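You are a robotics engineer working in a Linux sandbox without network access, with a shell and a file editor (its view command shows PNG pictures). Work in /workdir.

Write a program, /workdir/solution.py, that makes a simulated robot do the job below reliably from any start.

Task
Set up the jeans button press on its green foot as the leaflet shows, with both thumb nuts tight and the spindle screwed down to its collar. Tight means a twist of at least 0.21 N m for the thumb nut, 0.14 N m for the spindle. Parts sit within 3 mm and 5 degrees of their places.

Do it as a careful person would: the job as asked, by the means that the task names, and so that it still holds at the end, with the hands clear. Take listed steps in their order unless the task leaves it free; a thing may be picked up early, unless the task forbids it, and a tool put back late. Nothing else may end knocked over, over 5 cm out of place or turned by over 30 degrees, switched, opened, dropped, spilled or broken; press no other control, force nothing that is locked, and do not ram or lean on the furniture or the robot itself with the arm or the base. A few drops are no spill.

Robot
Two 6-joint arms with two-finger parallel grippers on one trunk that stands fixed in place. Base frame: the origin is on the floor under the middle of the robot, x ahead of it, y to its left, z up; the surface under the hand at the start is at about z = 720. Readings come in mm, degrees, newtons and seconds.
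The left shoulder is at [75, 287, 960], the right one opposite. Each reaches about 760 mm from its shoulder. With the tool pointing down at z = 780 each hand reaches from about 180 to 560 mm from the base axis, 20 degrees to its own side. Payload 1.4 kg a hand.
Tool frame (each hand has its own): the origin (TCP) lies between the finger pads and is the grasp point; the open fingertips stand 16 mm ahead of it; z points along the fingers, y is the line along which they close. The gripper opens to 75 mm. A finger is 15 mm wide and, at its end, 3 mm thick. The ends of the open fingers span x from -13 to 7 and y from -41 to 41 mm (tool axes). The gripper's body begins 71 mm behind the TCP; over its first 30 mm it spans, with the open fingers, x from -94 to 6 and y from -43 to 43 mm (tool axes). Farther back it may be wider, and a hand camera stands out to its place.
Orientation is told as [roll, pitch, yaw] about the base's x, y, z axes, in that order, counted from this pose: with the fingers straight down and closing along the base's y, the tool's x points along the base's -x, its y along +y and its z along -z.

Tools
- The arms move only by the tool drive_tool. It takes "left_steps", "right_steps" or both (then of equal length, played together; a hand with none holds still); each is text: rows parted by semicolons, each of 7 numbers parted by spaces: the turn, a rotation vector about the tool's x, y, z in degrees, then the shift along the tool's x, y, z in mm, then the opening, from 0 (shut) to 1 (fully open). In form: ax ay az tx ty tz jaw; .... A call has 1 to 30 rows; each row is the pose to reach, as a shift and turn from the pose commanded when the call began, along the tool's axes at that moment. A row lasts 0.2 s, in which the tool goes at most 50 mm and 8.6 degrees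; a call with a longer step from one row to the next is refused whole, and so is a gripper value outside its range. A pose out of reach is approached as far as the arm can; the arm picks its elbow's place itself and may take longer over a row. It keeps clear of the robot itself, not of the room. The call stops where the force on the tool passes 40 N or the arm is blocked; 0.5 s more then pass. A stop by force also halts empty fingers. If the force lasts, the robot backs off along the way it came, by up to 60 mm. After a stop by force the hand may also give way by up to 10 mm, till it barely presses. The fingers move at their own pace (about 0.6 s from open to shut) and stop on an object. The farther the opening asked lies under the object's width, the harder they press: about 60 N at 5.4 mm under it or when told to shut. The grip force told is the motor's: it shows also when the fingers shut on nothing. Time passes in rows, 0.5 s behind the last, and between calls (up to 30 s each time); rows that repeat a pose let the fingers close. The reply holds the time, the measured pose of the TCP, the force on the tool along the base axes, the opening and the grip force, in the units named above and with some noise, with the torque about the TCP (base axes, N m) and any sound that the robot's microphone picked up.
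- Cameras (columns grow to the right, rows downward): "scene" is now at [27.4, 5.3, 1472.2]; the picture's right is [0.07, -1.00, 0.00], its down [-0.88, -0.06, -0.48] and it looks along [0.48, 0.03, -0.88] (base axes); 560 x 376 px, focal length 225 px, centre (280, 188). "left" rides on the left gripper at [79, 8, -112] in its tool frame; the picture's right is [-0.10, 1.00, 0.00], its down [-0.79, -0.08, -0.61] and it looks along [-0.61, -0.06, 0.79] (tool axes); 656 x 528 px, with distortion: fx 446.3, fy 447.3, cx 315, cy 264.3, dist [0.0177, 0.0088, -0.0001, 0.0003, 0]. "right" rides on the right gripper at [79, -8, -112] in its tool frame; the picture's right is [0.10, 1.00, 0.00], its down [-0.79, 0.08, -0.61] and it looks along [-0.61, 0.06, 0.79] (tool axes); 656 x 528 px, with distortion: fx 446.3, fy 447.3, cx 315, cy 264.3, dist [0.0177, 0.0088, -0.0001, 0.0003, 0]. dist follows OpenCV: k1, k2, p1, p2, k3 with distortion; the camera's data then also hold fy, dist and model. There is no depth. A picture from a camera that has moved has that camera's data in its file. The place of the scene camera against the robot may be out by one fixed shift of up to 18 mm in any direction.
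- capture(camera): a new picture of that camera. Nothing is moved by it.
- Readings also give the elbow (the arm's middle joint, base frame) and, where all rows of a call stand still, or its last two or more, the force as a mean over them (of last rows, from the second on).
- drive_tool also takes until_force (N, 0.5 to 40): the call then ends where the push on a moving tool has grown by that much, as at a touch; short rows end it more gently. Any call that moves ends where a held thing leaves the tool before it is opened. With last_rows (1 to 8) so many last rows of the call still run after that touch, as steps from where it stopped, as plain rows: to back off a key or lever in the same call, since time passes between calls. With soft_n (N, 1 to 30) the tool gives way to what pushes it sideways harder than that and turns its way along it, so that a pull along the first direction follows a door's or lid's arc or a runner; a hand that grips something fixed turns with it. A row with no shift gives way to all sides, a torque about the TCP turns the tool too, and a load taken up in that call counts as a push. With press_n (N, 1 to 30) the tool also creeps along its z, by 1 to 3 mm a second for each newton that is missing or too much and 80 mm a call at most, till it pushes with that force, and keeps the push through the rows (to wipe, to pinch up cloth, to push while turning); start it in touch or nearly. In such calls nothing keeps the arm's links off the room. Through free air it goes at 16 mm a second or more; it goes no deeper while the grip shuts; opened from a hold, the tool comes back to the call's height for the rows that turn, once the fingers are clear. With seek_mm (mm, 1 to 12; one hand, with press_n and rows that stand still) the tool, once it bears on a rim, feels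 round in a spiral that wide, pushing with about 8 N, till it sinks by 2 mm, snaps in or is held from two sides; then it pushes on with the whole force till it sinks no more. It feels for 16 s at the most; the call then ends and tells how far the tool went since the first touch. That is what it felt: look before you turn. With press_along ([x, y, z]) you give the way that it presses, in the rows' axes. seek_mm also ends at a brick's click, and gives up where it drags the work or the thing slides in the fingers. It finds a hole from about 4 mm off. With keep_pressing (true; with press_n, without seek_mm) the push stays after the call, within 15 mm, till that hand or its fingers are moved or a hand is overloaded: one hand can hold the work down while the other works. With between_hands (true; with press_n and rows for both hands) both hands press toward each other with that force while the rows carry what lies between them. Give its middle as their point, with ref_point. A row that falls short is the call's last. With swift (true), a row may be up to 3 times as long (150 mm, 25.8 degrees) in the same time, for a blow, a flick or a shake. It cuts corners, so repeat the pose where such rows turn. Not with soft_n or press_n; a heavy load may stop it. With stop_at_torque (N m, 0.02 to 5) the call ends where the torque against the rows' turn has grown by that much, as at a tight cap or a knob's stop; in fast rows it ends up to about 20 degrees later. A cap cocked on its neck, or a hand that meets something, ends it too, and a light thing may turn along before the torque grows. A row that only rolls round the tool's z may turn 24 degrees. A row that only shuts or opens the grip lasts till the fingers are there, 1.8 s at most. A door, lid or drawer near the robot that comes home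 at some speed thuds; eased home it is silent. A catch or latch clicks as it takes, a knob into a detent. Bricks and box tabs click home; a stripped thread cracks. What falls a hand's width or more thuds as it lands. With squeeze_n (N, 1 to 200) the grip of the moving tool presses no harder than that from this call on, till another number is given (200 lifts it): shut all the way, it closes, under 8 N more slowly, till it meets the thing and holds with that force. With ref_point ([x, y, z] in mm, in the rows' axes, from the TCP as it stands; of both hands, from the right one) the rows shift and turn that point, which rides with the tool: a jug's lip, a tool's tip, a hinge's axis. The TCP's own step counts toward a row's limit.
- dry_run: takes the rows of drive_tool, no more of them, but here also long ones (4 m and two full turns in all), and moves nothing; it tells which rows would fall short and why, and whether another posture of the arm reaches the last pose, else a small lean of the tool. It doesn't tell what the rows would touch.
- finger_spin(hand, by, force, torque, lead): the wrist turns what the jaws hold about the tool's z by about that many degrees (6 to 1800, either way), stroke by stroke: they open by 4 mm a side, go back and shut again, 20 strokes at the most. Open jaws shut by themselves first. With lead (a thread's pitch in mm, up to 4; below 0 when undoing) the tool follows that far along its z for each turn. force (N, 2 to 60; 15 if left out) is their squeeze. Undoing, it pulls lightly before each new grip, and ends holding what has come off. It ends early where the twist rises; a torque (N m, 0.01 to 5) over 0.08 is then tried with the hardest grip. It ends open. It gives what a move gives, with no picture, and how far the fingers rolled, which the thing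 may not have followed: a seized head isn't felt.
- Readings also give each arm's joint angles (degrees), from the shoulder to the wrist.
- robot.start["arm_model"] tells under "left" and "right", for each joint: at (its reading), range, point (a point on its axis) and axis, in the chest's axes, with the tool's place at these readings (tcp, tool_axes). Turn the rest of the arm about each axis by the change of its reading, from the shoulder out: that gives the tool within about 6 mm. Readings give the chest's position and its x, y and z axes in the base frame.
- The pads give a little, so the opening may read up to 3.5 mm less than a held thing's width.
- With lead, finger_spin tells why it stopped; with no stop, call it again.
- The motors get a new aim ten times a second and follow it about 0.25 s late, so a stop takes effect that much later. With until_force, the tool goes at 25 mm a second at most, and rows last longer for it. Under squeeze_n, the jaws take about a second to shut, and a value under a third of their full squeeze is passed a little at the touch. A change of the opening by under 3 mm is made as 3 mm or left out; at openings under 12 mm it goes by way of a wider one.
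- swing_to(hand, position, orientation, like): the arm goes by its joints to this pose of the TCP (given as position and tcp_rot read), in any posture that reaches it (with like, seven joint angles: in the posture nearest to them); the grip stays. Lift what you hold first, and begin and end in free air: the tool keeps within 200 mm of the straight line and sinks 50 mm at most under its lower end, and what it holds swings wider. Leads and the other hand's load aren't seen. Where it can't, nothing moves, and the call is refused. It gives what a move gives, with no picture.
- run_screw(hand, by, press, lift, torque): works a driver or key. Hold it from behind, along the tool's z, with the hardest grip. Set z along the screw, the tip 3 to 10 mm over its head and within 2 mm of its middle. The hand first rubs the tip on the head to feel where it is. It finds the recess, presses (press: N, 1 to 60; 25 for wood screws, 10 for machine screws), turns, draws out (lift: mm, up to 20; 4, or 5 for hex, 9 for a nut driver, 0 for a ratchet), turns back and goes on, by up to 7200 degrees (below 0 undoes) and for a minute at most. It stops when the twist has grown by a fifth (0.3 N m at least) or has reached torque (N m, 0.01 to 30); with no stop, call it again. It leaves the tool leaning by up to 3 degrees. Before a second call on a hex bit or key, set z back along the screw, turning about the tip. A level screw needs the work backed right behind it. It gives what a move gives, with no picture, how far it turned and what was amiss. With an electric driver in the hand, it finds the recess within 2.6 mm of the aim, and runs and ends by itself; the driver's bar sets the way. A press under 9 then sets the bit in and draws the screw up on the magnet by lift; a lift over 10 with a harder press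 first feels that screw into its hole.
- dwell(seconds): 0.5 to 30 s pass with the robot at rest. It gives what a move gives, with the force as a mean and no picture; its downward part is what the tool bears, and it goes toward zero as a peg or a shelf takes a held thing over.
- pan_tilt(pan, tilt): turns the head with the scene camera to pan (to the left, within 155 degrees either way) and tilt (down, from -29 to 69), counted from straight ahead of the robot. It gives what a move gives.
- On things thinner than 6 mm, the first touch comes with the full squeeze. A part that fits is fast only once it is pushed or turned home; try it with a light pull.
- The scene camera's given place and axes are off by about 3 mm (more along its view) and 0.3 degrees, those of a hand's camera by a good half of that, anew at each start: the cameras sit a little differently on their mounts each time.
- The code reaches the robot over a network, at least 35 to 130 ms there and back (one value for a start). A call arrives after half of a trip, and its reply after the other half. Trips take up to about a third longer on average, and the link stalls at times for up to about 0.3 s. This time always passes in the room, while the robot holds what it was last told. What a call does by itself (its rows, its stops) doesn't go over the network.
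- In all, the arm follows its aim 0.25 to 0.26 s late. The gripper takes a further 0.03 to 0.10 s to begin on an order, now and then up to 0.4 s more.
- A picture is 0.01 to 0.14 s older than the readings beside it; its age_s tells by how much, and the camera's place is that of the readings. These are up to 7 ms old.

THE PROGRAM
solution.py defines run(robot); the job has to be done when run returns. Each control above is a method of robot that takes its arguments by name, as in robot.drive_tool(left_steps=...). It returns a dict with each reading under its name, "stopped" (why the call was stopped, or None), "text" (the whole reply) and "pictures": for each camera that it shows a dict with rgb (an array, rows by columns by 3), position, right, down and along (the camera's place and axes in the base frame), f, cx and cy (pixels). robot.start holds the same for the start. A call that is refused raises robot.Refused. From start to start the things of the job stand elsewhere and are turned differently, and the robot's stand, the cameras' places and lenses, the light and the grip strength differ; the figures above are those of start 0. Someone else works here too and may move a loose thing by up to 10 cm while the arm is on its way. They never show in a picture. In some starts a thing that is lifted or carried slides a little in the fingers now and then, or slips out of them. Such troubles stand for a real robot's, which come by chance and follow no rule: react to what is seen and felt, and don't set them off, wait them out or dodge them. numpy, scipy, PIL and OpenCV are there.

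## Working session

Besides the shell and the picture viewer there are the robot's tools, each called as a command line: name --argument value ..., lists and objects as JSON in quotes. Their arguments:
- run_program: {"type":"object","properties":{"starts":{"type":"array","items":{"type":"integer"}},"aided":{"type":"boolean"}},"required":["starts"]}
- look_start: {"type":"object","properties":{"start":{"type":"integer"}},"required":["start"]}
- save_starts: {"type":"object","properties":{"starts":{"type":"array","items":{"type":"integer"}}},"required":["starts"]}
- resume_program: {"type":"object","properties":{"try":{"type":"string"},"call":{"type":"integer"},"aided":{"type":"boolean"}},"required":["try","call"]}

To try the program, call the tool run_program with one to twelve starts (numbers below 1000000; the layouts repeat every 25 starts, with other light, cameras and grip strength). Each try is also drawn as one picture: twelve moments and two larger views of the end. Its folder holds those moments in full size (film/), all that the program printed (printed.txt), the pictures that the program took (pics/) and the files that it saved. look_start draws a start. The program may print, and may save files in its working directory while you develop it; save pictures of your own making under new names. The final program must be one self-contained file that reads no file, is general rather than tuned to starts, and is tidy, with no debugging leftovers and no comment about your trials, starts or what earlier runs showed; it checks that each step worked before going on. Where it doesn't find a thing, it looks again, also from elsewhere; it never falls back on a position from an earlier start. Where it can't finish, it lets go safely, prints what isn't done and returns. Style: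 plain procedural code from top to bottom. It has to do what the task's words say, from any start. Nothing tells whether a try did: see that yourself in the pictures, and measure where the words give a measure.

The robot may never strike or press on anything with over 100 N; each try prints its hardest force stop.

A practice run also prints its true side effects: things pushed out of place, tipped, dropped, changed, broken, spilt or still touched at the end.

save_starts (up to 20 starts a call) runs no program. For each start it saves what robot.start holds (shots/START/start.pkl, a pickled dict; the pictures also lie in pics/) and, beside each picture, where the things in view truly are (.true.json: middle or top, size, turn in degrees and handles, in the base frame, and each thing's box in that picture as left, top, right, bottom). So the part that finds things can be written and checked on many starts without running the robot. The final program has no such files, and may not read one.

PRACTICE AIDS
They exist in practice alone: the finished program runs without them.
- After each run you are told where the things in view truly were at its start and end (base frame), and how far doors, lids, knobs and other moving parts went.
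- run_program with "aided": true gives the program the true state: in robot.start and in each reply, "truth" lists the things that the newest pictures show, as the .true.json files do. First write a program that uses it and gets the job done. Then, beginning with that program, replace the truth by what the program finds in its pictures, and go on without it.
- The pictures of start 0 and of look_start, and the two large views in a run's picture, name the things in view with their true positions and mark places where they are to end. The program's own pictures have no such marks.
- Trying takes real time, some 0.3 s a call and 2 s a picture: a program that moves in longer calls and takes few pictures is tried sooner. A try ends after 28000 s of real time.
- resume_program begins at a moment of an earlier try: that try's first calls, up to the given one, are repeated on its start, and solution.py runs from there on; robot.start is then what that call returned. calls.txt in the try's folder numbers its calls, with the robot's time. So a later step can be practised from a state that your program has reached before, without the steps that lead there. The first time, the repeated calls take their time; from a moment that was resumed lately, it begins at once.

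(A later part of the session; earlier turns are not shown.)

```bash
cd /workdir; cat src/d_survey.py src/e_calib.py src/f_motion.py
```

```text
# ---------------------------------------------------------------- finding things with the head camera

def blobs(view):
    """The coloured patches within the arms' range: their colour, middle and area in square mm."""
    tint = view['tint']
    red = tint['red'] > 0.3
    for colour, mask in (('green', tint['green'] > 0.4), ('red', red), ('black', tint['black'] > 0.3),
                         ('warm', (tint['wood'] > 0.3) & (grown(red.astype(np.uint8), 2) == 0))):
        closed = cv2.morphologyEx(np.uint8(mask & (view['hidden'] == 0)), cv2.MORPH_CLOSE, np.ones((3, 3), np.uint8))
        _, _, stats, middles = cv2.connectedComponentsWithStats(closed)
        for area, pixel in zip(stats[1:, 4], middles[1:]):
            middle = onto_level(view, pixel, TABLE + 15)
            scale = np.linalg.norm(middle - view['camera'][:3, 3]) / view['f'][0]
            reach = min(np.hypot(*(middle - arm_base(hand))[:2]) for hand in SIDE)
            if middle[0] > 150 and abs(middle[1]) < 560 and reach < 820 and distance('tall', middle) > 0:
                yield colour, middle, area * scale ** 2


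# What a patch may be: name, colour, least and most area, turn after which it looks the same.
SIGHTS = [('foot', 'green', 6000, 26000, 180), ('bridge', 'green', 1200, 9000, 180), ('sleeve', 'red', 150, 2600, 0),
          ('nut', 'warm', 150, 2200, 0), ('block', 'warm', 3500, 18000, 360), ('rest', 'warm', 250, 9000, 180)]


def sightings(view, shrink=1):
    """What a view shows of the kit, the best likeness first: (likeness, name, place)."""
    seen = []
    for colour, middle, area in blobs(view):
        for name, wanted, least, most, period in SIGHTS:
            if colour != wanted or not least < area < most:
                continue
            likeness, place = search(view, model_of(name), flat(*middle[:2], TABLE), (12 if period else 3) * shrink,
                                     range(0, max(period, 1), 15), shrink)
            if period and likeness > 0.5:
                likeness, place = search(view, model_of(name), place, 2 * shrink, range(-9, 10, 3), shrink)
            seen.append((likeness, name, place))
    kept = []
    for sight in sorted(seen, key=lambda s: -s[0]):
        if sight[0] > 0.55 and all(apart(sight[2], other[2]) > 24 for other in kept):
            kept.append(sight)
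    return kept


CELL = 5.0
MAP_CORNER, MAP_SIZE = np.array([0.0, -900.0]), (200, 360)


def cells(points):
    return np.clip(np.round((points[..., :2] - MAP_CORNER) / CELL).astype(int), 0, np.array(MAP_SIZE) - 1)


def ground_map(view, mask):
    """A mask of the picture, without its narrow parts, as a map of the table's plane."""
    ground = np.c_[np.indices(MAP_SIZE).reshape(2, -1).T * CELL + MAP_CORNER, np.full(np.prod(MAP_SIZE), TABLE)]
    wide = cv2.morphologyEx(mask.astype(np.uint8), cv2.MORPH_OPEN, np.ones((9, 9), np.uint8))
    return sample(wide, project(view, apply(inv(view['camera']), ground)).reshape(*MAP_SIZE, 2))


def cut_off(free, place, length):
    """The patches of a map, from some length on, that can't be reached from a place over free cells."""
    labels = cv2.connectedComponents(free, connectivity=4)[1]
    _, labels, stats, _ = cv2.connectedComponentsWithStats(np.uint8(labels != labels[tuple(cells(place[:2, 3]))]))
    return (stats[:, 2:4].max(1) * CELL > length)[labels] & (labels > 0)


def map_surroundings(view, kit):
    """Maps the distances to what is no part of the kit: to any thing, to tall things, and to the end of the bare table."""
    grey, foot = view['rgb'].mean(2), kit[0][1]
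    own = np.max([grown(silhouette(view, model, place), 5) for model, place in kit], axis=0) > 0
    plain = (np.ptp(view['rgb'], axis=2) < 22) & (cv2.morphologyEx(grey, cv2.MORPH_BLACKHAT, np.ones((5, 5), np.uint8)) < 7)
    even = cv2.morphologyEx(grey, cv2.MORPH_GRADIENT, np.ones((3, 3), np.uint8)) < 12
    free = ground_map(view, own | plain & (grey > 105))
    near = [place[:2, 3] for _, place in kit] + [(x, y) for x in (0, 300) for y in (-400, 400)]
    cv2.fillConvexPoly(free, cv2.convexHull(cells(np.array(near))[:, ::-1].astype(np.int32)), 1)
    masks = dict(thing=cut_off(free, foot, 0), tall=cut_off(free, foot, 300),
                 edge=cut_off(ground_map(view, own | plain & even & (grey > 145)), foot, 100))
    STATE['distance'] = {kind: cv2.distanceTransform((~mask).astype(np.uint8), cv2.DIST_L2, 5) * CELL for kind, mask in masks.items()}


def distance(kind, points):
    return STATE['distance'][kind][tuple(cells(points).T)]

# ---------------------------------------------------------------- where the hands truly are

# The unknown errors: for each arm six joint offsets and the camera's seat, then the foot's x, y, yaw and z.
OFFSETS = {'left': slice(0, 6), 'right': slice(12, 18)}
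SEATS = {'left': slice(6, 12), 'right': slice(18, 24)}
ERROR_SIZES = np.r_[np.tile([0.8, 0.8, 1.2, 2.2, 1.3, 2.7, 1.7, 1.7, 2.2, 0.22, 0.22, 0.22], 2), 14, 14, 3, 2]
GIVE = np.array([0, 0.04, 0, 0.55, 0.2, 0.1])   # degrees for each N m, not shown in the readings


def sag(hand, q):
    """How far the joints give under the arm's weight and its load."""
    T, axes, points = chain(hand, q)
    centres = np.array([(points[1] + points[2]) / 2, (points[2] + points[3]) / 2, points[3], points[4],
                        points[4] + 70 * T[:3, 2], apply(T, [79, 0, -112]), T[:3, 3]])
    masses = np.array([1.3, 1.0, 0.45, 0.4, 0.65, 0.08, STATE['load'][hand]])
    levers = np.cross(axes[:, None], centres[None] - points[:, None])[..., 2]
    return -9.81e-3 * GIVE * ((levers * (np.arange(6)[:, None] <= [1, 2, 3, 4, 5, 5, 5])) @ masses)


def read_pose(hand):
    reply = STATE['reply']
    R = Rotation.from_euler('xyz', reply[hand + '_tcp_rot'], degrees=True).as_matrix()
    return pose(R @ DOWN, reply[hand + '_position'])


def true_joints(hand, read):
    q = joints(hand, read)
    return q + STATE['errors'][OFFSETS[hand]] + sag(hand, q)


def read_joints(hand, T):
    q = joints(hand, T) - STATE['errors'][OFFSETS[hand]]
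    return q - sag(hand, q)


def tool(hand):
    return chain(hand, true_joints(hand, read_pose(hand)))[0]


def mount(hand):
    return STATE['mount'][hand] @ twist(STATE['errors'][SEATS[hand]])


def foot_place():
    x, y, yaw, z = STATE['errors'][24:]
    return STATE['foot'] @ flat(x, y, z, yaw)


def swings(axes, points, T):
    """How T moves, in its own frame, for each degree about each of the axes."""
    return np.r_[T[:3, :3].T @ np.radians(np.cross(axes, T[:3, 3] - points)).T, T[:3, :3].T @ axes.T]


def solve_errors():
    """Finds the errors with which all pictures of the foot agree best."""
    for step in range(4):
        normal = np.diag(1 / ERROR_SIZES ** 2)
        pull = -normal @ STATE['errors']
        foot = foot_place()
        for hand, q, seen, info in STATE['foot views']:
            T, axes, points = chain(hand, q + STATE['errors'][OFFSETS[hand]])
            camera = T @ mount(hand)
            by_joints = swings(axes, points, foot)
            J = np.zeros((6, 28))
            J[:, OFFSETS[hand]] = by_joints
            J[:, SEATS[hand]] = np.c_[np.r_[foot[:3, :3].T @ camera[:3, :3], np.zeros((3, 3))],
                                      swings(camera[:3, :3].T, camera[:3, 3], foot)]
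            J[[0, 1, 5, 2], [24, 25, 26, 27]] = -1
            miss = untwist(inv(foot) @ camera @ seen)
            noise = 0.08 ** 2 * by_joints @ by_joints.T + np.diag([0.2, 0.2, 0.2, 0.05, 0.05, 0.05]) ** 2
            weight = np.linalg.inv(np.linalg.inv(info + 1e-4 * np.eye(6)) + noise)
            if step > 1:
                weight /= 1 + miss @ weight @ miss / 30
            normal += J.T @ weight @ J
            pull -= J.T @ weight @ miss
        STATE['errors'] = STATE['errors'] + np.linalg.solve(normal, pull)


def look(hand):
    """A view from the hand's camera, placed where the camera truly is."""
    STATE['reply'] = STATE['robot'].dwell(seconds=0.5)
    view = prepare(STATE['robot'].capture(camera=hand)['pictures'][hand])
    view['joints'] = true_joints(hand, view['camera'] @ inv(STATE['mount'][hand]))
    view['tool'] = chain(hand, view['joints'])[0]
    view['camera'] = view['tool'] @ mount(hand)
    view['hand'], view['hidden'] = hand, grown(finger_mask(view, mount(hand), gap_of(hand)), 6)
    keep(hand, view)  #D
    return view



# ---------------------------------------------------------------- moving

FULL_GAP = 75.0
FRICTION = np.array([0.17, 0.8, 0.55, 0.45, 0.5, 0.42])   # degrees by which a moving joint trails its command
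STIFFNESS = np.array([1.4, 1.4, 1.4, 0.2, 0.2, 0.2])       # N m for each degree


def gap_of(hand):
    return STATE['reply'][hand + '_finger_gap']


def line(A, B, step=30.0):
    """Poses on the straight way from A to B."""
    way = untwist(inv(A) @ B)
    count = int(max(1, np.ceil(np.linalg.norm(way[:3]) / step - 0.01), np.ceil(np.linalg.norm(way[3:]) / 6.5)))
    return [A @ twist(way * (i + 1) / count) for i in range(count)]


def lag(hand):
    return joints(hand, STATE['command'][hand]) - joints(hand, read_pose(hand))


def drive(hand, commands, gap=None, **options):
    """Sends poses as the motors read them. Returns why the robot stopped early, or None."""
    STATE['gap'][hand] = STATE['gap'][hand] if gap is None else float(np.clip(gap, 0, FULL_GAP))
    poses = []
    for command in commands:
        last = poses[-1] if poses else STATE['command'][hand]
        way = untwist(inv(last) @ command)
        poses += line(last, command) if np.linalg.norm(way[:3]) > 48 or np.linalg.norm(way[3:]) > 8.3 else [command]
    while poses:
        start, rows = STATE['command'][hand], []
        while poses and len(rows) < 30 and not (rows and np.linalg.norm(rows[-1][3:]) > 165):
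            rows.append(untwist(inv(start) @ poses.pop(0)))
        text = '; '.join(' '.join('%.4f' % v for v in (*row[3:], *row[:3], STATE['gap'][hand] / FULL_GAP)) for row in rows)
        reply = STATE['reply'] = STATE['robot'].drive_tool(**{hand + '_steps': text}, **options)
        STATE['command'][hand] = start @ twist(rows[-1])
        trace(hand, options)  #D
        if reply['stopped'] or 'short by' in reply['text']:
            STATE['command'][hand], STATE['strain'][hand] = read_pose(hand), np.zeros(6)
            STATE['adrift'] = set(SIDE)
            say('  STOP', reply['stopped'], extra(reply)[:170])  #D
            return reply['stopped'] or 'a pose was out of reach'
    return None


def strain(hand, q, force):
    """How far the commands have to lead the joints for the tool to push with this force."""
    T, axes, points = chain(hand, q)
    return np.cross(axes, T[:3, 3] - points) @ force / 1000 / STIFFNESS


def follow(hand, path, gap=None, force=(0, 0, 0), learn=0.0):
    """Leads the tool through true poses, with each joint's command ahead by its friction and by the force."""
    last, command = joints(hand, read_pose(hand)), joints(hand, STATE['command'][hand]) - STATE['strain'][hand]
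    way, commands = np.zeros(6), []
    for T, push in zip(path, np.broadcast_to(force, (len(path), 3))):
        q = read_joints(hand, T)
        if q[2] < min(JOINT_LOW[2] - 3, last[2] - 1):
            return 'a pose is out of reach'
        moves = np.abs(q - last) > 0.04
        way[moves], last[moves] = np.sign(q - last)[moves], q[moves]
        lead = STATE['bias'][hand] + strain(hand, q, [0, 0, 9.81 * STATE['load'][hand]]) + FRICTION * way
        command = np.where(way != 0, last + lead, command)
        pushing = strain(hand, q, push)
        commands.append(chain(hand, command + pushing)[0])
    STATE['strain'][hand] = pushing
    stopped = drive(hand, commands, gap)
    if not stopped:
        STATE['bias'][hand] += learn * np.abs(way) * np.clip(last - joints(hand, read_pose(hand)), -3, 3)
    return stopped


def glide(hand, path, gap=None, learn=0.3):
    """A move through free air. What is missed at its end corrects the next commands."""
    stopped = follow(hand, path, gap, learn=learn)
    if stopped:
        raise Trouble('the %s hand was stopped: %s' % (hand, stopped))


def move(hand, goal, gap=None, step=30.0):
    glide(hand, line(tool(hand), goal, step), gap)


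def pose_error(T, goal, point):
    """How far a point that rides with the tool lies from its goal, and with less weight how far the tool is turned."""
    return np.r_[apply(goal, point) - apply(T, point), untwist(goal @ inv(T))[3:] * [0.15, 0.15, 0.7]]


def miss(hand, goal, point):
    return np.linalg.norm(np.delete(pose_error(tool(hand), goal, point), 2))


def sparing(hand, goal, point):
    """A pose that puts the point where goal does, but leaves alone the joints with play where they are nearly right."""
    now, q = true_joints(hand, read_pose(hand)), joints(hand, goal)
    free = np.ones(6, bool)
    for joint, near in ((0, 0.3), (4, 0.15), (5, 0.3)):
        if abs(q[joint] - now[joint]) < near:
            q[joint], free[joint] = now[joint], False
            T, axes, points = chain(hand, q)
            rates = np.c_[np.radians(np.cross(axes, apply(T, point) - points)), axes * [0.15, 0.15, 0.7]]
            q[free] += np.linalg.lstsq(rates[free].T, pose_error(T, goal, point), rcond=1e-3)[0]
    return chain(hand, q)[0]


def come_down(hand, goal, point=(0, 0, 0), tolerance=0.8, tries=4):
    """Comes down to goal from just above, again until it hits: only so does friction repeat itself."""
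    for attempt in range(tries):
        end = sparing(hand, goal, point)
        above = raised(hand, end, end[2, 3] + 10)
        glide(hand, line(tool(hand), above, 10) + line(above, end, 2.5), learn=0.7 if attempt == 0 else 0.5)
        if miss(hand, goal, point) < tolerance and abs(tool(hand)[2, 3] - goal[2, 3]) < 2.2:
            break
    say('    down', attempt, apply(tool(hand), point) - apply(goal, point), round(np.linalg.norm(untwist(inv(goal) @ tool(hand))[3:]), 2))  #D


def resync(hand):
    """After a stop the commanded pose is unknown, so it is set anew. Only in free air."""
    if hand in STATE['adrift']:
        T = read_pose(hand)
        angles = Rotation.from_matrix(T[:3, :3] @ DOWN).as_euler('xyz', degrees=True)
        try:
            STATE['reply'] = STATE['robot'].swing_to(hand=hand, position=T[:3, 3].tolist(), orientation=angles.tolist())
        except STATE['robot'].Refused:
            say('  swing refused')  #D
            return
        STATE['command'][hand], STATE['bias'][hand], STATE['strain'][hand] = T, np.zeros(6), np.zeros(6)
        STATE['adrift'].discard(hand)


def raised(hand, T, z):
    """The pose at height z or above, shifted and tilted as far as the joints and the robot's body demand."""
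    T = flat(z=max(0, z - T[2, 3])) @ T
    inward = apply(flat(yaw=heading(hand, T[:3, 3])), [-8, 0, 0])
    for _ in range(15):
        if joints(hand, T)[2] < JOINT_LOW[2] + 6:
            T = flat(*inward) @ T
        elif off_body(hand, T) < 20:
            T = flat(x=6) @ T
    q, offsets = joints(hand, T), STATE['errors'][OFFSETS[hand]]
    q[3:5] = np.clip(q, JOINT_LOW + offsets - 1, JOINT_HIGH + offsets + 1)[3:5]
    return chain(hand, q)[0]


def clear_height():
    """With the TCP this high, an empty hand passes over everything."""
    return TABLE + (245 if 'spindle' in fitted_names() else 170)


def travel(hand, goal, gap=None, higher=0.0):
    """Goes up, over by the joints and down to the goal."""
    z = clear_height() + higher
    here = tool(hand)
    up, over = raised(hand, here, z), raised(hand, goal, z)
    path = line(here, up) if up[2, 3] > here[2, 3] + 3 else []
    if hand in STATE['adrift']:
        if path:
            follow(hand, path)
        resync(hand)
        up = raised(hand, tool(hand), z)
        path = line(tool(hand), up)
    a, b = joints(hand, up), joints(hand, over)
    count = int(np.ceil(max(np.abs(b - a).max() / 5, np.linalg.norm(up[:3, 3] - over[:3, 3]) / 35, 1)))
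    for share in np.arange(1, count + 1) / count:
        path.append(raised(hand, chain(hand, a + (b - a) * share)[0], z - 5))
    if over[2, 3] > goal[2, 3] + 1:
        path += line(over, goal)
    glide(hand, path, gap)


def rest_pose(hand):
    return pose(aim(0, 25), [300, 340 * SIDE[hand], 1090])


def parked(hand):
    return np.linalg.norm(tool(hand)[:3, 3] - rest_pose(hand)[:3, 3]) < 40


def park(hand):
    """Takes the hand out of the head camera's view and the other hand's way."""
    if not parked(hand):
        travel(hand, rest_pose(hand), higher=40)
        STATE['adrift'].add(hand)


def set_fingers(hand, gap, squeeze=None):
    options = {} if squeeze is None else dict(squeeze_n=squeeze)
    drive(hand, [STATE['command'][hand]] * 2, gap, **options)
```

```bash
cd /workdir; cat src/h_find.py src/i_take.py
```

```text
# ---------------------------------------------------------------- what stands where

KIT = {'bridge': 1, 'sleeve': 2, 'nut': 2, 'block': 1, 'rest': 1}
HEAD_POSES = ((0, 58), (22, 52), (-22, 52), (0, 66))


def fitted_names():
    return [name for name, _ in STATE['fitted']]


def press_things():
    """The foot and the parts that are on it, as (model, place)."""
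    foot = foot_place()
    return [(MODELS['foot'], foot)] + [(MODELS[name], foot @ seat) for name, seat in STATE['fitted']]


def loose_things(but=None):
    """The things on the table as (model, place), but for the part at one place."""
    return [(model_of(name), place) for _, name, place in STATE['loose']
            if but is None or apart(place, but) > 15 or name == 'block' or (name == 'rest' and 'plate' in STATE['taken'])]


def head_view(pan, tilt):
    for hand in SIDE:
        park(hand)
    if STATE['head'] != (pan, tilt):
        STATE['reply'], STATE['head'] = STATE['robot'].pan_tilt(pan=pan, tilt=tilt), (pan, tilt)
    view = prepare(STATE['robot'].capture(camera='scene')['pictures']['scene'])
    view['camera'] = STATE['head shift'] @ view['camera']
    keep('scene', view)  #D
    return view


def best_kit(seen):
    """The likeliest sightings of the things that are not yet on the press."""
    seen = [s for s in sorted(seen, key=lambda s: -s[0]) if np.abs(apply(inv(foot_place()), s[2][:3, 3])[:2] / [100, 50]).max() > 1]
    return [s for name, count in KIT.items() for s in [s for s in seen if s[1] == name][:count - fitted_names().count(name)]]


def note(view, shrink):
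    """Notes the loose things in a view. Those out of its sight, as behind the press, stay as they were noted."""
    press = np.max([silhouette(view, model, place) for model, place in press_things()], axis=0)
    unseen = grown(press, 2 * shrink) | view['hidden']

    def in_sight(place):
        point = apply(inv(view['camera']) @ place, [(0, 0, 10)])
        column, row = project(view, point)[0].round().astype(int)
        return point[0, 2] > 0 and 8 < row < press.shape[0] - 8 and 8 < column < press.shape[1] - 8 and not unseen[row, column]

    seen = [s for s in sightings(view, shrink) if in_sight(s[2])]
    kept = [s for s in STATE['loose'] if not in_sight(s[2]) and all(apart(s[2], new[2]) > 24 for new in seen)]
    STATE['loose'] = best_kit(seen + [(0.9 * likeness, name, place) for likeness, name, place in kept])
    say('survey', *['%s %.2f %s' % (n[:6], l, T[:2, 3].round()) for l, n, T in STATE['loose']])  #D


def forget(name, place):
    STATE['loose'] = [s for s in STATE['loose'] if s[1] != name or apart(s[2], place) > 24]


def look_at(point, z, swing=0):
    """A view of a point from the hand that is nearer to it, or None."""
    for hand in sorted(SIDE, key=lambda hand: np.linalg.norm(point - arm_base(hand))):
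        T = best_viewpoint(hand, point, heading(hand, point) + swing * SIDE[hand], 10, z)
        if T is not None:
            park(other(hand))
            travel(hand, T, FULL_GAP)
            return look(hand)
    return None


def views():
    """Views of the table with how far to shrink them: from the head, then from the hands, first behind the press."""
    for pan, tilt in HEAD_POSES:
        yield head_view(pan, tilt), 1
    x, y = foot_place()[:2, 3]
    for point in [(x + 110, y + 60), (x + 110, y - 60)] + [(x, y) for y in (300, 0, -300) for x in (300, 540)]:
        view = look_at(np.array([*point, TABLE]), TABLE + 260)
        if view:
            yield view, 4


def hide_lookalikes(view, name):
    """Masks what has the part's colour on other things."""
    for model, place in press_things() + [(model_of(thing, name), place) for _, thing, place in STATE['loose'] if thing != name]:
        same = [p for p in model if p['colour'] == PARTS[name]['colour'] and p['kind'] == 'solid']
        if same and (inv(view['camera']) @ place)[2, 3] > 60:
            view['hidden'] = view['hidden'] | grown(silhouette(view, same, place), 8)


def agreement(view, name, place):
    """How well the part's colours and edges at about this place agree with a view: 2 is perfect."""
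    found = fit(view, MODELS[name], place, [1.5] * 3 + [2] * 3, reaches=(6, 4, 3, 2))
    return search(view, MODELS[name], found['place'], 2)[0] + found['share'] * found['good'] / (found['good'] + 25)


def poses_near(view, name, point, levels, span):
    """The likeliest poses of the part near a point, at rest on one of the levels: (agreement, pose), the best first."""
    field, period, found = edge_field(view), PARTS[name]['period'], []
    for lean, level in product(PARTS[name]['leans'], levels):
        yaws = range(0, 360 if lean % 180 else max(period, 1), 6 if period == 180 else 12)
        starts = [resting_on(name, about(2, yaw) @ about(0, lean), np.r_[point[:2], level]) for yaw in yaws]
        seen = sorted((search_edges(view, field, MODELS[name], start, span) for start in starts), key=lambda s: -s[0])
        for _, start in seen[:3 if period else 6]:
            place = fit(view, MODELS[name], start, [8, 8, 3, 6, 6, 8], reaches=(10, 8, 6, 4, 3, 2))['place']
            found.append((agreement(view, name, place), place))
    return sorted(found, key=lambda f: -f[0])[:12]


def any_pose(name, seat, point):
    """Looks from two sides for the part near a point, however it lies. Returns its pose, or None."""
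    levels = TABLE + np.array([0, 12, 24] + [seat[2, 3]] * bool(apart(flat(*point), foot_place()) < 110 and seat[2, 3] > 30))
    seen, places = [], []
    for swing, span in ((0, 90), (-70, 40)):
        view = look_at(np.r_[point[:2], max(point[2], TABLE + 10)], max(clear_height(), point[2] + 110), swing)
        if view is None:
            return None
        hide_lookalikes(view, name)
        found = poses_near(view, name, point, levels, span)
        say('  any', name, point, [(round(a, 2), round(lean_of(T)), round(lowest(name, T) - TABLE)) for a, T in found[:4]])  #D
        if not seen and found[0][0] < 1.05:
            return None
        seen, places, point = seen + [view], places + [place for _, place in found], middle_of(name, found[0][1])
    rating, place = max(((sum(agreement(view, name, T) for view in seen), T) for T in places), key=lambda f: f[0])
    say('  best', round(rating, 2), middle_of(name, place), 'lean', lean_of(place), 'low', lowest(name, place), 'TRUE', truth(name))  #D
    if lean_of(place) < 7:
        place = resting_on(name, about(2, yaw_of(place)), np.r_[middle_of(name, place)[:2], lowest(name, place)])
    if lowest(name, place) < TABLE + 3:
        place[2, 3] += TABLE - lowest(name, place)
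    return place if rating > 2.1 else None


def clues(view, name):
    """Points at which a lost part may be: where it was last, in its holder, at patches of its colour, and round about."""
    last, colour = STATE['last'], PARTS[name]['colour'].replace('brass', 'warm')
    home, inside = HOLDERS.get(name, (None, None))
    homes = [(place @ inside)[:3, 3] for _, thing, place in STATE['loose'] if thing == home]
    patches = [middle for seen, middle, area in blobs(view) if seen == colour and 100 < area < (9000 if PARTS[name]['period'] else 2600)]
    patches.sort(key=lambda point: sum(np.linalg.norm(point - near) for near in last))
    return last + homes + patches[:5] + [near + apply(flat(yaw=yaw), [75, 0, 0]) for near in last for yaw in range(0, 360, 60)]


def whereabouts(name, seat):
    """Looks round until the part shows. Returns the places of such parts."""
    looked = []
    for view, shrink in views():
        note(view, shrink)
        if not STATE['lost']:
            wanted, inside = holder(name)
            places = [place @ inside for _, noted, place in STATE['loose'] if noted == wanted]
            if places:
                return places
            continue
        for point in clues(view, name):
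            if all(np.hypot(*(point - old)[:2]) > 30 for old in looked):
                looked.append(point)
                STATE['astray'] = any_pose(name, seat, point)
                if STATE['astray'] is not None:
                    STATE['taken'].add(name)
                    forget(name, flat(*middle_of(name, STATE['astray'])))
                    return [STATE['astray']]
    STATE['lost'] = True
    raise Trouble('it is nowhere to be seen')


def see_foot(hand, first):
    """Measures the foot with the hand's camera and adds that to the calibration."""
    view = look(hand)
    _, place = search(view, MODELS['foot'], foot_place(), 120 if first else 40, (-6, 0, 6) if first else (0,), 4)
    found = fit(view, MODELS['foot'], place, [30, 30, 30, 8, 8, 8], reaches=(20, 14, 10, 6, 4, 3, 2))
    say('  foot', hand, round(found['share'], 2), found['good'], untwist(inv(foot_place()) @ found['place']))  #D
    if found['share'] < 0.5 or found['good'] < 80:
        return False
    STATE['foot views'].append((hand, view['joints'] - STATE['errors'][OFFSETS[hand]],
                                inv(view['camera']) @ found['place'], found['info']))
    solve_errors()
    return True


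def calibrate(hand):
    """Looks at the foot from several sides, which tells where the hand and its camera truly are."""
    good = 0
    for swing, tilt, higher in ((0, 15, 30), (-35, 35, 0), (-75, 10, 0), (-20, 0, 20), (35, 35, 0), (75, 10, 0),
                                (0, 25, 60), (-50, 20, 60), (50, 20, 60), (0, 35, 20)):
        middle = apply(foot_place(), [0, 0, 25])
        T = best_viewpoint(hand, middle, heading(hand, middle) + swing, tilt, clear_height() + higher)
        if T is not None and good < 6:
            try:
                travel(hand, T, FULL_GAP)
            except Trouble:
                continue
            good += see_foot(hand, good == 0)
    park(hand)
    if good < 3:
        raise Trouble('the %s camera does not make out the foot' % hand)


def find_foot():
    for pan, tilt in HEAD_POSES:
        view = head_view(pan, tilt)
        seen = sightings(view)
        feet = [place for _, name, place in seen if name == 'foot']
        if feet:
            break
    else:
        raise Trouble('the foot is nowhere to be seen')
    STATE['foot'] = feet[0]
    kit = [(MODELS['foot'], STATE['foot'])] + [(model_of(name), place) for _, name, place in best_kit(seen)]
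    map_surroundings(view, kit)
    for hand in SIDE:
        calibrate(hand)
    STATE['head shift'] = flat(*(foot_place()[:2, 3] - STATE['foot'][:2, 3]))
    view['camera'] = STATE['head shift'] @ view['camera']
    map_surroundings(view, [(model, STATE['head shift'] @ place) for model, place in kit])
    note(view, 1)
    say('errors', STATE['errors'], 'foot', foot_place()[:3, 3])  #D


# ---------------------------------------------------------------- taking a part

def post_mask(view, place):
    """The mask of the view, widened by a post that stands between the camera and place."""
    hidden, eye = view['hidden'].copy(), view['camera']
    for post in (foot_place() @ flat(side * POST_X) for side in (-1, 1)):
        if 20 < apart(post, place) and apart(post, eye) < apart(place, eye) and apply(inv(eye) @ post, [0, 0, 110])[2] > 25:
            hidden |= grown(silhouette(view, POST, post), 5)
    return hidden


def hiding(view, place, things):
    """The mask of the view, widened by the things that stand between the camera and place."""
    hidden = view['hidden'].copy()
    eye = view['camera']
    for model, where in things:
        if apart(where, place) > 40 and apart(where, eye) < apart(place, eye) and apply(inv(eye), where[:3, 3])[2] > 90:
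            hidden |= grown(silhouette(view, model, where), 3)
    return hidden


def find_near(view, model, expected, span, yaws, sigma, things):
    """The better of two fits: one from the expected place, one from where the colours look most like the model."""
    likeness, start = search(view, model, expected, span, yaws, 4 if span > 40 and len(yaws) > 1 else 2)
    fits = [fit(view, model, T, sigma, reaches=(12, 8, 6, 4, 3, 2), hidden=hiding(view, T, things)) for T in (start, expected)]
    found = max(fits, key=lambda f: f['good'] * f['share'])
    say('  near', round(likeness, 2), [(round(float(f["share"]), 2), f["good"]) for f in fits], found['place'][:3, 3], untwist(inv(expected) @ found['place']))  #D
    if likeness + found['share'] < 1 or found['share'] < 0.4 or found['good'] < 25:
        raise Trouble('it is not where it was seen')
    return found['place']


def locate(hand, name, expected, span):
    """Measures and notes a part, or the holder that it is in, near the expected place. Returns the places of both."""
    view, period, noted = look(hand), PARTS[name]['period'], STATE['astray'] is None
    seen_as, inside = holder(name)
    forget(seen_as, expected)
    STATE['astray'], STATE['last'] = None, [middle_of(name, expected @ inside)]
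    things, tipping = press_things() + loose_things(), 6 if lean_of(expected) > 3 else 0.3
    yaws = (-8, -4, 0, 4, 8) if period or seen_as != name else (0,)
    place = find_near(view, model_of(seen_as), expected, span, yaws, [8, 8, 2.5, tipping, tipping, 5], things)
    if noted:
        STATE['loose'].append((1.0, seen_as, place))
    else:
        STATE['astray'] = place
    if seen_as == name:
        return place, place
    yaws = {0: (0,), 60: range(-30, 30, 10), 180: (-4, 0, 4)}[period]
    part = find_near(view, upper(name), place @ inside, 16, yaws, [2, 2, 1, 0.3, 0.3, 5], things)
    return place, part if name == 'plate' else place @ inside @ flat(yaw=yaw_of(inv(place @ inside) @ part))


def holds(plan):
    hand = plan['hand']
    return STATE['reply'][hand + '_gripper_force'] > 2 and abs(gap_of(hand) - plan['how']['width'] + 1) < 5.5


def in_hand(view, plan, sigma):
    """Measures how the part lies in the tool's frame, also after it has slid. Returns the share of its edges that fit."""
    if not holds(plan):
        raise Trouble('it is not in the fingers')
    name, held = plan['name'], plan['held']
    place = view['tool'] @ held
    hidden = post_mask(view, place)
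    best = fit(view, MODELS[name], place, [sigma] * 3 + [0.7 * sigma] * 3, reaches=(8, 6, 4, 3, 2), hidden=hidden)
    if best['share'] < 0.6:
        least = best['share'] + 0.1
        for drop, pivot in ((3, 0), (7, 0), (11, 0), (15, 0), (0, 6), (0, -6), (7, 6), (7, -6), (0, 14), (0, -14)):
            start = flat(z=-drop) @ view['tool'] @ twist([0, 0, 0, 0, pivot, 0]) @ held
            found = fit(view, MODELS[name], start, [3] * 5 + [0.7 * sigma], reaches=(12, 8, 6, 4, 3, 2), hidden=hidden)
            if found['share'] > least and found['good'] > 25 and found['good'] * found['share'] > best['good'] * best['share']:
                best = found
    plan['held'] = inv(view['tool']) @ best['place']
    say('  in hand', name, round(best['share'], 2), best['good'], untwist(inv(held) @ plan['held']), 'y', plan['held'][1, 3].round(1))  #D
    return best['share']


def pick_up(plan, place):
    """Looks at the part from near by, grips it and lifts it. Notes its pose in the tool's frame."""
    name, hand, how = plan['name'], plan['hand'], plan['how']
    stand = place @ inv(holder(name)[1])
    swing = (0, 25, -25)[len(STATE['tried']['take']) % 3]
    T = best_viewpoint(hand, stand[:3, 3] + [0, 0, 15], plan['yaw'] + swing, 5, max(clear_height(), stand[2, 3] + 100))
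    if T is None:
        raise Trouble('no hand can look at it')
    park(other(hand))
    travel(hand, T, FULL_GAP)
    stand, place = locate(hand, name, stand, 60)
    things = press_things() + loose_things(but=place)
    rating, yaw = best_yaw(hand, how, place, plan['tilt'], PARTS[name]['below'] + 25, SPARE_GAP, things)
    plan['yaw'] = yaw if rating else plan['yaw']
    goal = grip_pose(how, place, plan['yaw'], plan['tilt'])
    if room(hand, goal) < -6:
        raise Trouble('it is out of reach')
    travel(hand, raised(hand, goal, goal[2, 3] + 42), higher=-25)
    stand, place = locate(hand, name, stand, 24)
    plan['yaw'] = min(grip_yaws(how, place), key=lambda yaw: abs(wrap(yaw - plan['yaw'])))
    goal = grip_pose(how, place, plan['yaw'], plan['tilt'])
    move(hand, flat(z=22) @ goal, how['width'] + SPARE_GAP)
    come_down(hand, goal, PAD_MIDDLE, 1.2)
    if apart(tool(hand), goal) > 6 or tool(hand)[2, 3] > goal[2, 3] + 4.5:
        raise Trouble('the fingers did not get round it')
    plan['held'], STATE['plan'], STATE['astray'] = inv(tool(hand)) @ place, plan, None
    set_fingers(hand, 0, PARTS[name]['squeeze'])
    plan['held'] = inv(tool(hand)) @ place
    say('  gripped', gap_of(hand), STATE['reply'][hand + '_gripper_force'], untwist(inv(goal) @ tool(hand)))  #D
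    if not holds(plan):
        raise Trouble('the fingers shut beside it')
    STATE['load'][hand] = PARTS[name]['mass']
    STATE['taken'].add(name)
    forget(name, place)
    move(hand, flat(z=PARTS[name]['below'] + 22) @ tool(hand), step=8)
    if in_hand(look(hand), plan, 2) < 0.35:
        raise Trouble('it sits askew in the fingers')


def take(name, seat):
    """Picks the part up so that it can go on its seat. One that lies badly is first set down elsewhere."""
    for _ in range(5):
        places = whereabouts(name, seat) if STATE['astray'] is None else [STATE['astray']]
        ways = ways_to_seat(name, seat)
        plans = [(plan_take(name, place, ways), place) for place in places]
        if not any(plan for plan, _ in plans):
            break
        plan, place = max((pair for pair in plans if pair[0]), key=lambda pair: pair[0]['ease'])
        say('plan', {k: v for k, v in plan.items() if k not in ('how', 'down')}, list(plan['how'].values())[1:], *([plan['down'][:3, 3], plan['down'][:3, 2] * 10] if 'down' in plan else []))  #D
        try:
            pick_up(plan, place)
        finally:
            STATE['tried']['take'].append(plan)
        if 'down' not in plan:
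            plan['seat'] = seat
            return plan
        set_down(plan)
    STATE['astray'] = None
    raise Trouble('no hand can take it to its place')
```

```bash
cd /workdir; cat src/j_put.py src/k_screw.py
```

```text
# ---------------------------------------------------------------- putting a part on the press

# Sliding a leaning part over its rim until it drops in. Each stage: the lean, the shift along the slide,
# the height over the rim, the push along the slide, the push down, and the wiggle about the vertical.
SLIDE = np.array([(10, -3.5, 4, 0, 0, 0), (10, -3.5, -0.5, 0, 3, 0), (10, 1.5, -3, 2.5, 3, 0), (7, 1.5, -4, 2.5, 3, 2),
                  (0, 0.5, -7, 1.2, 3, 0)])


def on_press(name, seat):
    """A fitted part's prisms. But for the bridge, the parts sit loosely, so they only hide the foot."""
    model = moved(MODELS[name], seat[0, 3], seat[2, 3])
    if name == 'bridge':
        return model[:3]
    return [dict(p, kind='cover') for p in model if p['kind'] != 'hole']


def see_press(view, plan, place, sigma):
    """Measures where the foot shows in this view, past the part at place."""
    name, foot = plan['name'], plan['foot']
    model = MODELS['foot'] + [p for fitted, seat in STATE['fitted'] for p in on_press(fitted, seat)]
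    shadow = grown(silhouette(view, MODELS[name], place), 4)
    top = (inv(foot) @ place)[2, 3] + MODELS[name][0]['z'][1]
    if name in ('plate', 'sleeve') and top < STUD_TOP - 4:
        for side in (-1, 1):
            shadow &= ~grown(silhouette(view, [rod(side * POST_X, 4, top + 3, STUD_TOP, 'steel')], foot), 5)
    hidden, turning = view['hidden'] | shadow, [0.12, 0.12, 0.15]
    found = fit(view, model, foot, [sigma] * 3 + turning, reaches=(8, 6, 4, 3, 2), hidden=hidden)
    if found['share'] <= 0.55:
        start = search_edges(view, edge_field(dict(view, hidden=hidden)), model, foot, 44, level=False)[1]
        found = fit(view, model, foot, [4] * 3 + turning, start, hidden=hidden)
        say('  press wide', untwist(inv(foot) @ start))  #D
    say('  press', round(found['share'], 2), found['good'], untwist(inv(foot) @ found['place']))  #D
    if found['share'] > 0.55:
        plan['foot'] = found['place']


def holding_at(plan, yaw=None):
    """The tool's pose with which the held part is on its seat."""
    seat, held = plan['foot'] @ plan['seat'], plan['held']
    turn_by = (plan['seat_yaw'] if yaw is None else yaw) - yaw_of(seat @ inv(held))
    if PARTS[plan['name']]['period'] == 180:
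        turn_by = 180 * round(turn_by / 180)
    return seat @ flat(yaw=turn_by) @ inv(held)


def rise_of(plan):
    """How high the held part is over its seat."""
    return (inv(plan['foot'] @ plan['seat']) @ tool(plan['hand']) @ plan['held'])[2, 3]


def measure(plan, sigma):
    view = look(plan['hand'])
    in_hand(view, plan, 1)
    see_press(view, plan, view['tool'] @ plan['held'], sigma)


def carry(plan, goal):
    """Takes the held part over everything to a pose of the tool."""
    travel(plan['hand'], goal, higher=PARTS[plan['name']]['below'] + plan['how']['tip'])


def bring(plan, rise):
    """Carries the part to a place over its seat from which the hand's camera sees the posts."""
    plan['foot'] = foot_place()
    over = flat(z=rise + 14) @ holding_at(plan)
    aside = over[:2, 1] * 34 * (PARTS[plan['name']]['period'] == 180)
    views = [flat(*(side * aside)) @ over for side in (1, -1)]
    carry(plan, raised(plan['hand'], max(views, key=lambda T: room(plan['hand'], T)), 0))
    measure(plan, 2)


def mouth_of(plan):
    """The point of the held part that first meets the press, in the tool's frame."""
    return apply(plan['held'], [0, 0, -PARTS[plan['name']]['pin']])


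def line_up(plan, rise, looks=2):
    """Holds the part at rise over its seat, in line with it."""
    hand = plan['hand']
    for _ in range(looks):
        come_down(hand, flat(z=rise) @ holding_at(plan), mouth_of(plan), 0.8, 2)
        measure(plan, 0.7)
        off = miss(hand, flat(z=rise) @ holding_at(plan), mouth_of(plan))
        say('   lined', pose_error(tool(hand), flat(z=rise) @ holding_at(plan), mouth_of(plan)))  #D
        if off < 1.3:
            return
    if off > 6:
        raise Trouble('it does not come in line with its place')


def steer(plan, path, force=(0, 0, 0)):
    stopped = follow(plan['hand'], path, force=force)
    if stopped or not holds(plan):
        raise Trouble(stopped or 'it has slipped out of the fingers')


def sink(plan, rise):
    """Goes down toward rise over the seat, in short steps, until it is blocked."""
    start = rise_of(plan)
    levels = np.linspace(start, rise, int(np.ceil(max(start - rise, 1) / 5.5)) + 1)
    for high, low in zip(levels, levels[1:]):
        steer(plan, [flat(z=z) @ holding_at(plan) for z in np.linspace(high, low, 4)[1:]])
        if rise_of(plan) > low + 4:
            break
    rep(plan, '  sunk to %d' % rise)  #D


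def leaning(plan, way, lean, along, rise, yaw=0.0):
    """The tool's pose with which the part leans toward way about its mouth, which lies along way from its seat."""
    T = holding_at(plan)
    mouth = apply(T, mouth_of(plan))
    return pose(turn(lean * np.cross([0, 0, 1], way)) @ about(2, yaw), mouth + along * way + [0, 0, rise]) @ flat(*-mouth) @ T


def resting(name):
    """How high the part comes to rest over its seat before it is turned."""
    return THREAD if 'pitch' in PARTS[name] else 0.0


def slide_ways(plan, rim):
    """The ways in which the part may lean for a slide. Best are roomy ones along the view, where pictures tell least."""
    rated = []
    for yaw in (0, 180) if PARTS[plan['name']]['period'] == 180 else range(0, 360, 45):
        across = yaw_of(plan['foot']) + 90 if PARTS[plan['name']]['period'] == 180 else yaw_of(holding_at(plan))
        way = apply(flat(yaw=across + yaw), [1, 0, 0])
        rating = ease(plan['hand'], leaning(plan, way, SLIDE[0, 0], 0, rim - 4), 18, plan['how']['width'], press_things())
        rated.append((rating * (0.3 + np.cos(np.radians(yaw)) ** 2), way))
    say('  ways', np.array([r for r, _ in rated]) * 10)  #D
    best = max(rating for rating, _ in rated)
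    return [way for rating, way in sorted(rated, key=lambda r: -r[0]) if rating > 0.4 * best]


def slide_in(plan, rim, way):
    """Slides the leaning part over the rim, so that the pin's low edge dips into the hole and is led in."""
    forward, rest = 1 if PARTS[plan['name']]['pin'] else -1, resting(plan['name'])
    come_down(plan['hand'], leaning(plan, way, SLIDE[0, 0], forward * SLIDE[0, 1], rim + SLIDE[0, 2]), mouth_of(plan), 1.2, 2)
    for stage, (start, end) in enumerate(zip(SLIDE, SLIDE[1:])):
        if stage == 3 and rise_of(plan) > max(rim - 3, rest + 3):
            steer(plan, [leaning(plan, way, start[0], 0, rim + z) for z in (0, 4, 8)])
            return False
        path, forces = [], []
        for share in np.arange(1, 9) / 8:
            lean, along, rise, ahead, down, wiggle = start + (end - start) * share
            path.append(leaning(plan, way, lean, forward * along, max(rim + rise, rest - 1), wiggle * np.sin(2 * np.pi * share)))
            forces.append(forward * ahead * way - [0, 0, down])
        steer(plan, path, forces)
        rep(plan, '   slide')  #D
    return True


def pass_rim(plan, rim):
    """Gets the part's mouth past a rim: straight down if it will go, else by sliding it there."""
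    line_up(plan, rim + 4)
    sink(plan, rim - 7)
    if rise_of(plan) < max(rim - 4.5, resting(plan['name']) + 2):
        return
    for way in (slide_ways(plan, rim) * 6)[:6]:
        line_up(plan, rim + 5, 1)
        if slide_in(plan, rim, way):
            return
    raise Trouble('it does not go into its place')


def work_down(plan):
    """Takes the part down to where it rests, and rocks it where it binds."""
    rise = resting(plan['name'])
    ways = [apply(flat(yaw=yaw), [1, 0, 0]) for yaw in range(0, 360, 45)]
    for rock in (0, 1.2, 1.2, 1.8, 1.8, 2.4, 2.4):
        sink(plan, rise - 1)
        level = rise_of(plan) - 2
        steer(plan, [leaning(plan, way, rock, 0, level) for way in ways] + [leaning(plan, ways[0], 0, 0, level)], [0, 0, -4])
        measure(plan, 0.5)
        rep(plan, '  pushed')  #D
        if rise_of(plan) < 1.4 * rise + 2.2:
            return
    raise Trouble('it sticks short of its place')


def let_go(plan, spare_gap):
    """Takes the push off the part, opens the fingers and lifts them clear of it."""
    hand = plan['hand']
    STATE['load'][hand] = 0.0
    follow(hand, [tool(hand)])
    set_fingers(hand, plan['how']['width'] + spare_gap)
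    STATE['plan'] = None
    move(hand, raised(hand, tool(hand), tool(hand)[2, 3] + 25), step=10)


def set_down(plan):
    """Puts the held part on the table. It will be looked for there."""
    name, hand, down = plan['name'], plan['hand'], plan['down']
    carry(plan, flat(z=30) @ down)
    in_hand(look(hand), plan, 2)
    down = flat(z=TABLE - lowest(name, down @ plan['held'])) @ down
    come_down(hand, flat(z=7) @ down, tolerance=3, tries=2)
    follow(hand, line(tool(hand), flat(z=-3) @ down, 2), force=[0, 0, -2])
    STATE['lost'], STATE['last'] = True, [middle_of(name, tool(hand) @ plan['held'])]
    say('  set down, lowest', lowest(name, tool(hand) @ plan['held']), 'lean', lean_of(tool(hand) @ plan['held']))  #D
    let_go(plan, SPARE_GAP)


def seen_on_seat(view, plan, rises):
    """Looks in the view for the part at about these heights over its seat. Returns its pose against the seat, or None."""
    name = plan['name']
    see_press(view, plan, flat(z=rises[0]) @ plan['foot'] @ plan['seat'], 1)
    seat, period = plan['foot'] @ plan['seat'], PARTS[name]['period']
    sigma = [1.5, 1.5, 4, 2, 2, {0: 0.01, 60: 8, 180: 1.5}[period]]
    fits = [fit(view, upper(name), seat @ flat(z=rise, yaw=yaw), sigma, reaches=(10, 8, 6, 4, 3, 2), hidden=post_mask(view, seat))
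            for rise in rises for yaw in (range(0, 60, 12) if period == 60 else [0])]
    found = max(fits, key=lambda f: f['share'] * (f['good'] > 15))
    say('  seen', name, round(found['share'], 2), found['good'], untwist(inv(seat) @ found['place']), 'TRUE', [t for t in truth(name) if np.hypot(*(t[0][:2] - seat[:2, 3])) < 30])  #D
    return inv(seat) @ found['place'] if found['share'] > 0.42 and found['good'] > 15 else None


def seen_in_line(plan, rise):
    """The part's pose against its seat, where it has to stand in line with it."""
    for _ in range(2):
        seen = seen_on_seat(look(plan['hand']), plan, [rise])
        if seen is not None and apart(seen, flat()) < 3.5 and lean_of(seen) < 5:
            return seen
    raise Trouble('it is not to be seen in its place')


def put_on(plan):
    """Lowers the held part into its hole or over its posts, and lets go."""
    rims, rest = PARTS[plan['name']]['rims'], resting(plan['name'])
    bring(plan, rims[0] + 4)
    for rim in rims:
        pass_rim(plan, rim)
    work_down(plan)
    let_go(plan, plan['how']['release'])
    if seen_in_line(plan, rest)[2, 3] > 1.4 * rest + 3.5:
        raise Trouble('it stands short of its place')


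# ---------------------------------------------------------------- screwing

STROKE_GAP = 14.0
TWIST_MARGIN = 0.1   # N m, for the joints' friction in the reading


def arc(plan, start, end, rise, pitch=0.0):
    """Tool poses that turn about the thread's axis from one yaw to another."""
    yaws = np.linspace(start, end, max(int(np.ceil(abs(end - start) / 7.5)), 1) + 1)[1:]
    return [flat(z=rise + pitch * (yaw - start) / 360) @ holding_at(plan, yaw) for yaw in yaws]


def turn_through(plan, start, end, rise, push=0.0):
    """Turns the held part clockwise along its thread. Returns the twist that the wrist reads at the end."""
    steer(plan, arc(plan, start, end, rise, PARTS[plan['name']]['pitch']), [0, 0, -push])
    return STATE['reply'][plan['hand'] + '_torque'][2]


def start_nut(plan):
    """Sets the held nut on its stud and turns it till a light pull doesn't take it off."""
    hand, how, rim = plan['hand'], plan['how'], PARTS['nut']['rims'][0]
    seat, things = foot_place() @ plan['seat'], press_things()
    first, last = stroke_range(hand, how, seat, plan['tilt'], rim + 15, things)
    first = plan['seat_yaw'] = max(np.arange(first, min(last + 75, first - 1), -10), key=lambda yaw: round(
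        ease(hand, grip_pose(how, seat, yaw, plan['tilt']), rim + 15, how['width'], things), 1))
    last = max(last, first - 150)
    bring(plan, rim + 4)
    for _ in range(5):
        pass_rim(plan, rim)
        yaw = last if apart(tool(hand) @ plan['held'], plan['foot'] @ plan['seat']) < 7 else first
        turn_through(plan, first, yaw, min(rise_of(plan), THREAD), push=4)
        rep(plan, 'turned')  #D
        steer(plan, line(tool(hand), flat(z=8) @ tool(hand), 2), [0, 0, 2])
        rep(plan, 'pulled')  #D
        measure(plan, 0.5)
        if 3 < rise_of(plan) < rim + 2.5 and apart(tool(hand) @ plan['held'], plan['foot'] @ plan['seat']) < 8.5:
            let_go(plan, STROKE_GAP)
            return
        move(hand, flat(z=max(rim + 12 - rise_of(plan), 1)) @ tool(hand), step=4)
        glide(hand, arc(plan, yaw, first, rim + 12))
    raise Trouble('its thread does not take')


def plan_strokes(name, seat):
    """The hand and tilt that give the longest strokes."""
    how, plans = GRIPS[name], []
    for way in grips_for(name, job='turn'):
        first, last = stroke_range(way['hand'], how, foot_place() @ seat, way['tilt'], THREAD + 25, press_things())
        span = (first - last) // how['period'] * how['period'] if how['period'] else first - last
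        first = (first + last + span) / 2
        rating = np.sqrt(way['ease']) * min(span, 200) * (1 if parked(way['hand']) else 1.1)
        plans.append(dict(way, ease=rating, seat=seat, foot=foot_place(), seat_yaw=first, first=first, last=first - span,
                          held=inv(grip_pose(how, flat(), 0, way['tilt']))))
    plan = max(plans, key=lambda plan: plan['ease'])
    if not plan['ease']:
        raise Trouble('no hand can turn it')
    STATE['tried']['turn'].append(plan)
    say('strokes', plan['hand'], plan['tilt'], plan['first'], plan['last'])  #D
    return plan


def next_hold(plan, rise):
    """Looks at the part on its thread. Returns its rise, and the yaw at which the fingers fit it for a stroke."""
    seen, period = seen_in_line(plan, rise), plan['how']['period']
    if not period:
        return seen[2, 3], plan['first']
    return seen[2, 3], plan['first'] + 6 - (plan['first'] + 6 - yaw_of(plan['foot'] @ plan['seat'] @ seen)) % period


def stroke(plan, start, rise, idle):
    """One stroke, in short steps near the seat and in tiny ones once the part bears on it. It ends where the
    fingers slip. Returns the twists beyond the idle one that were read last, while it bore."""
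    part, last = PARTS[plan['name']], plan['last']
    yaw, bearing = start, []
    while yaw > last - 4 * len(bearing[:1]) and len(bearing) < 8:
        before = tool(plan['hand']) @ plan['held']
        end = yaw - 3 if bearing else max(yaw - (part['step'] if rise < 3 else 360), last)
        level = max(rise - part['pitch'] * (start - yaw) / 360, 0)
        wrench = turn_through(plan, yaw, end, level, 3 * (rise > THREAD - 1.5)) - idle
        say('  twist', wrench, 'idle', idle, 'grip', STATE['reply'][plan['hand'] + '_gripper_force'], 'gap', gap_of(plan['hand']), 'rise', rise, rise_of(plan), 'walk', apart(before, tool(plan['hand']) @ plan['held'])) if wrench > 0.1 or end <= last else 0  #D
        yaw = end
        if bearing or wrench > 0.6 * part['tight'] + 0.03:
            bearing.append(wrench)
            if is_tight(plan, bearing) or wrench < max(bearing) - 0.08 or apart(before, tool(plan['hand']) @ plan['held']) > 4:
                break
    return bearing or [wrench]


def is_tight(plan, twists):
    return sum(wrench > PARTS[plan['name']]['tight'] + TWIST_MARGIN for wrench in twists) > 1


def screw_down(name, seat, rise):
    """Turns a part that sits on its thread, stroke by stroke, until it is down and tight.

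    The fingers' squeeze limits the twist, as they slip. It is raised until the wrist reads enough."""
    plan, part = plan_strokes(name, seat), PARTS[name]
    hand, first, last, gap = plan['hand'], plan['first'], plan['last'], plan['how']['width'] + STROKE_GAP
    park(other(hand))
    travel(hand, flat(z=rise + 25) @ holding_at(plan), gap)
    rise, start = next_hold(plan, rise)
    move(hand, flat(z=rise) @ holding_at(plan, start), step=8)
    advance = part['pitch'] * (first - last) / 360
    squeeze, idle, recent, unseen, spent, due = part['turning'], [0.09], [], 0, 0.0, rise
    while spent < due + 5 + 6 * advance:
        STATE['plan'] = plan
        set_fingers(hand, 0, squeeze)
        friction = np.clip(np.median(idle), 0.04, 0.2)
        twists = stroke(plan, start, rise, friction)
        bears = max(twists) > 0.6 * part['tight']
        recent = recent[-8:] + twists if bears else []
        if is_tight(plan, recent):
            let_go(plan, STROKE_GAP)
            if seen_in_line(plan, 0)[2, 3] > 4:
                raise Trouble('it is tight before it is down')
            return
        if rise > 3:
            idle.append(friction + twists[-1])
        if bears or spent > due + 2.5:
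            squeeze = min(1.3 * squeeze, 2.2 * part['turning'])
        set_fingers(hand, gap)
        STATE['plan'] = None
        rise, spent, unseen, start = max(rise - advance, 0), spent + advance, unseen + 1, first
        glide(hand, arc(plan, first + wrap(yaw_of(tool(hand)) - first + 150) - 150, first, rise))
        if unseen > 2 or bears:
            (rise, start), unseen = next_hold(plan, rise), 0
            if start != first:
                glide(hand, arc(plan, first, start, rise))
    raise Trouble('it turns without getting tight')
```

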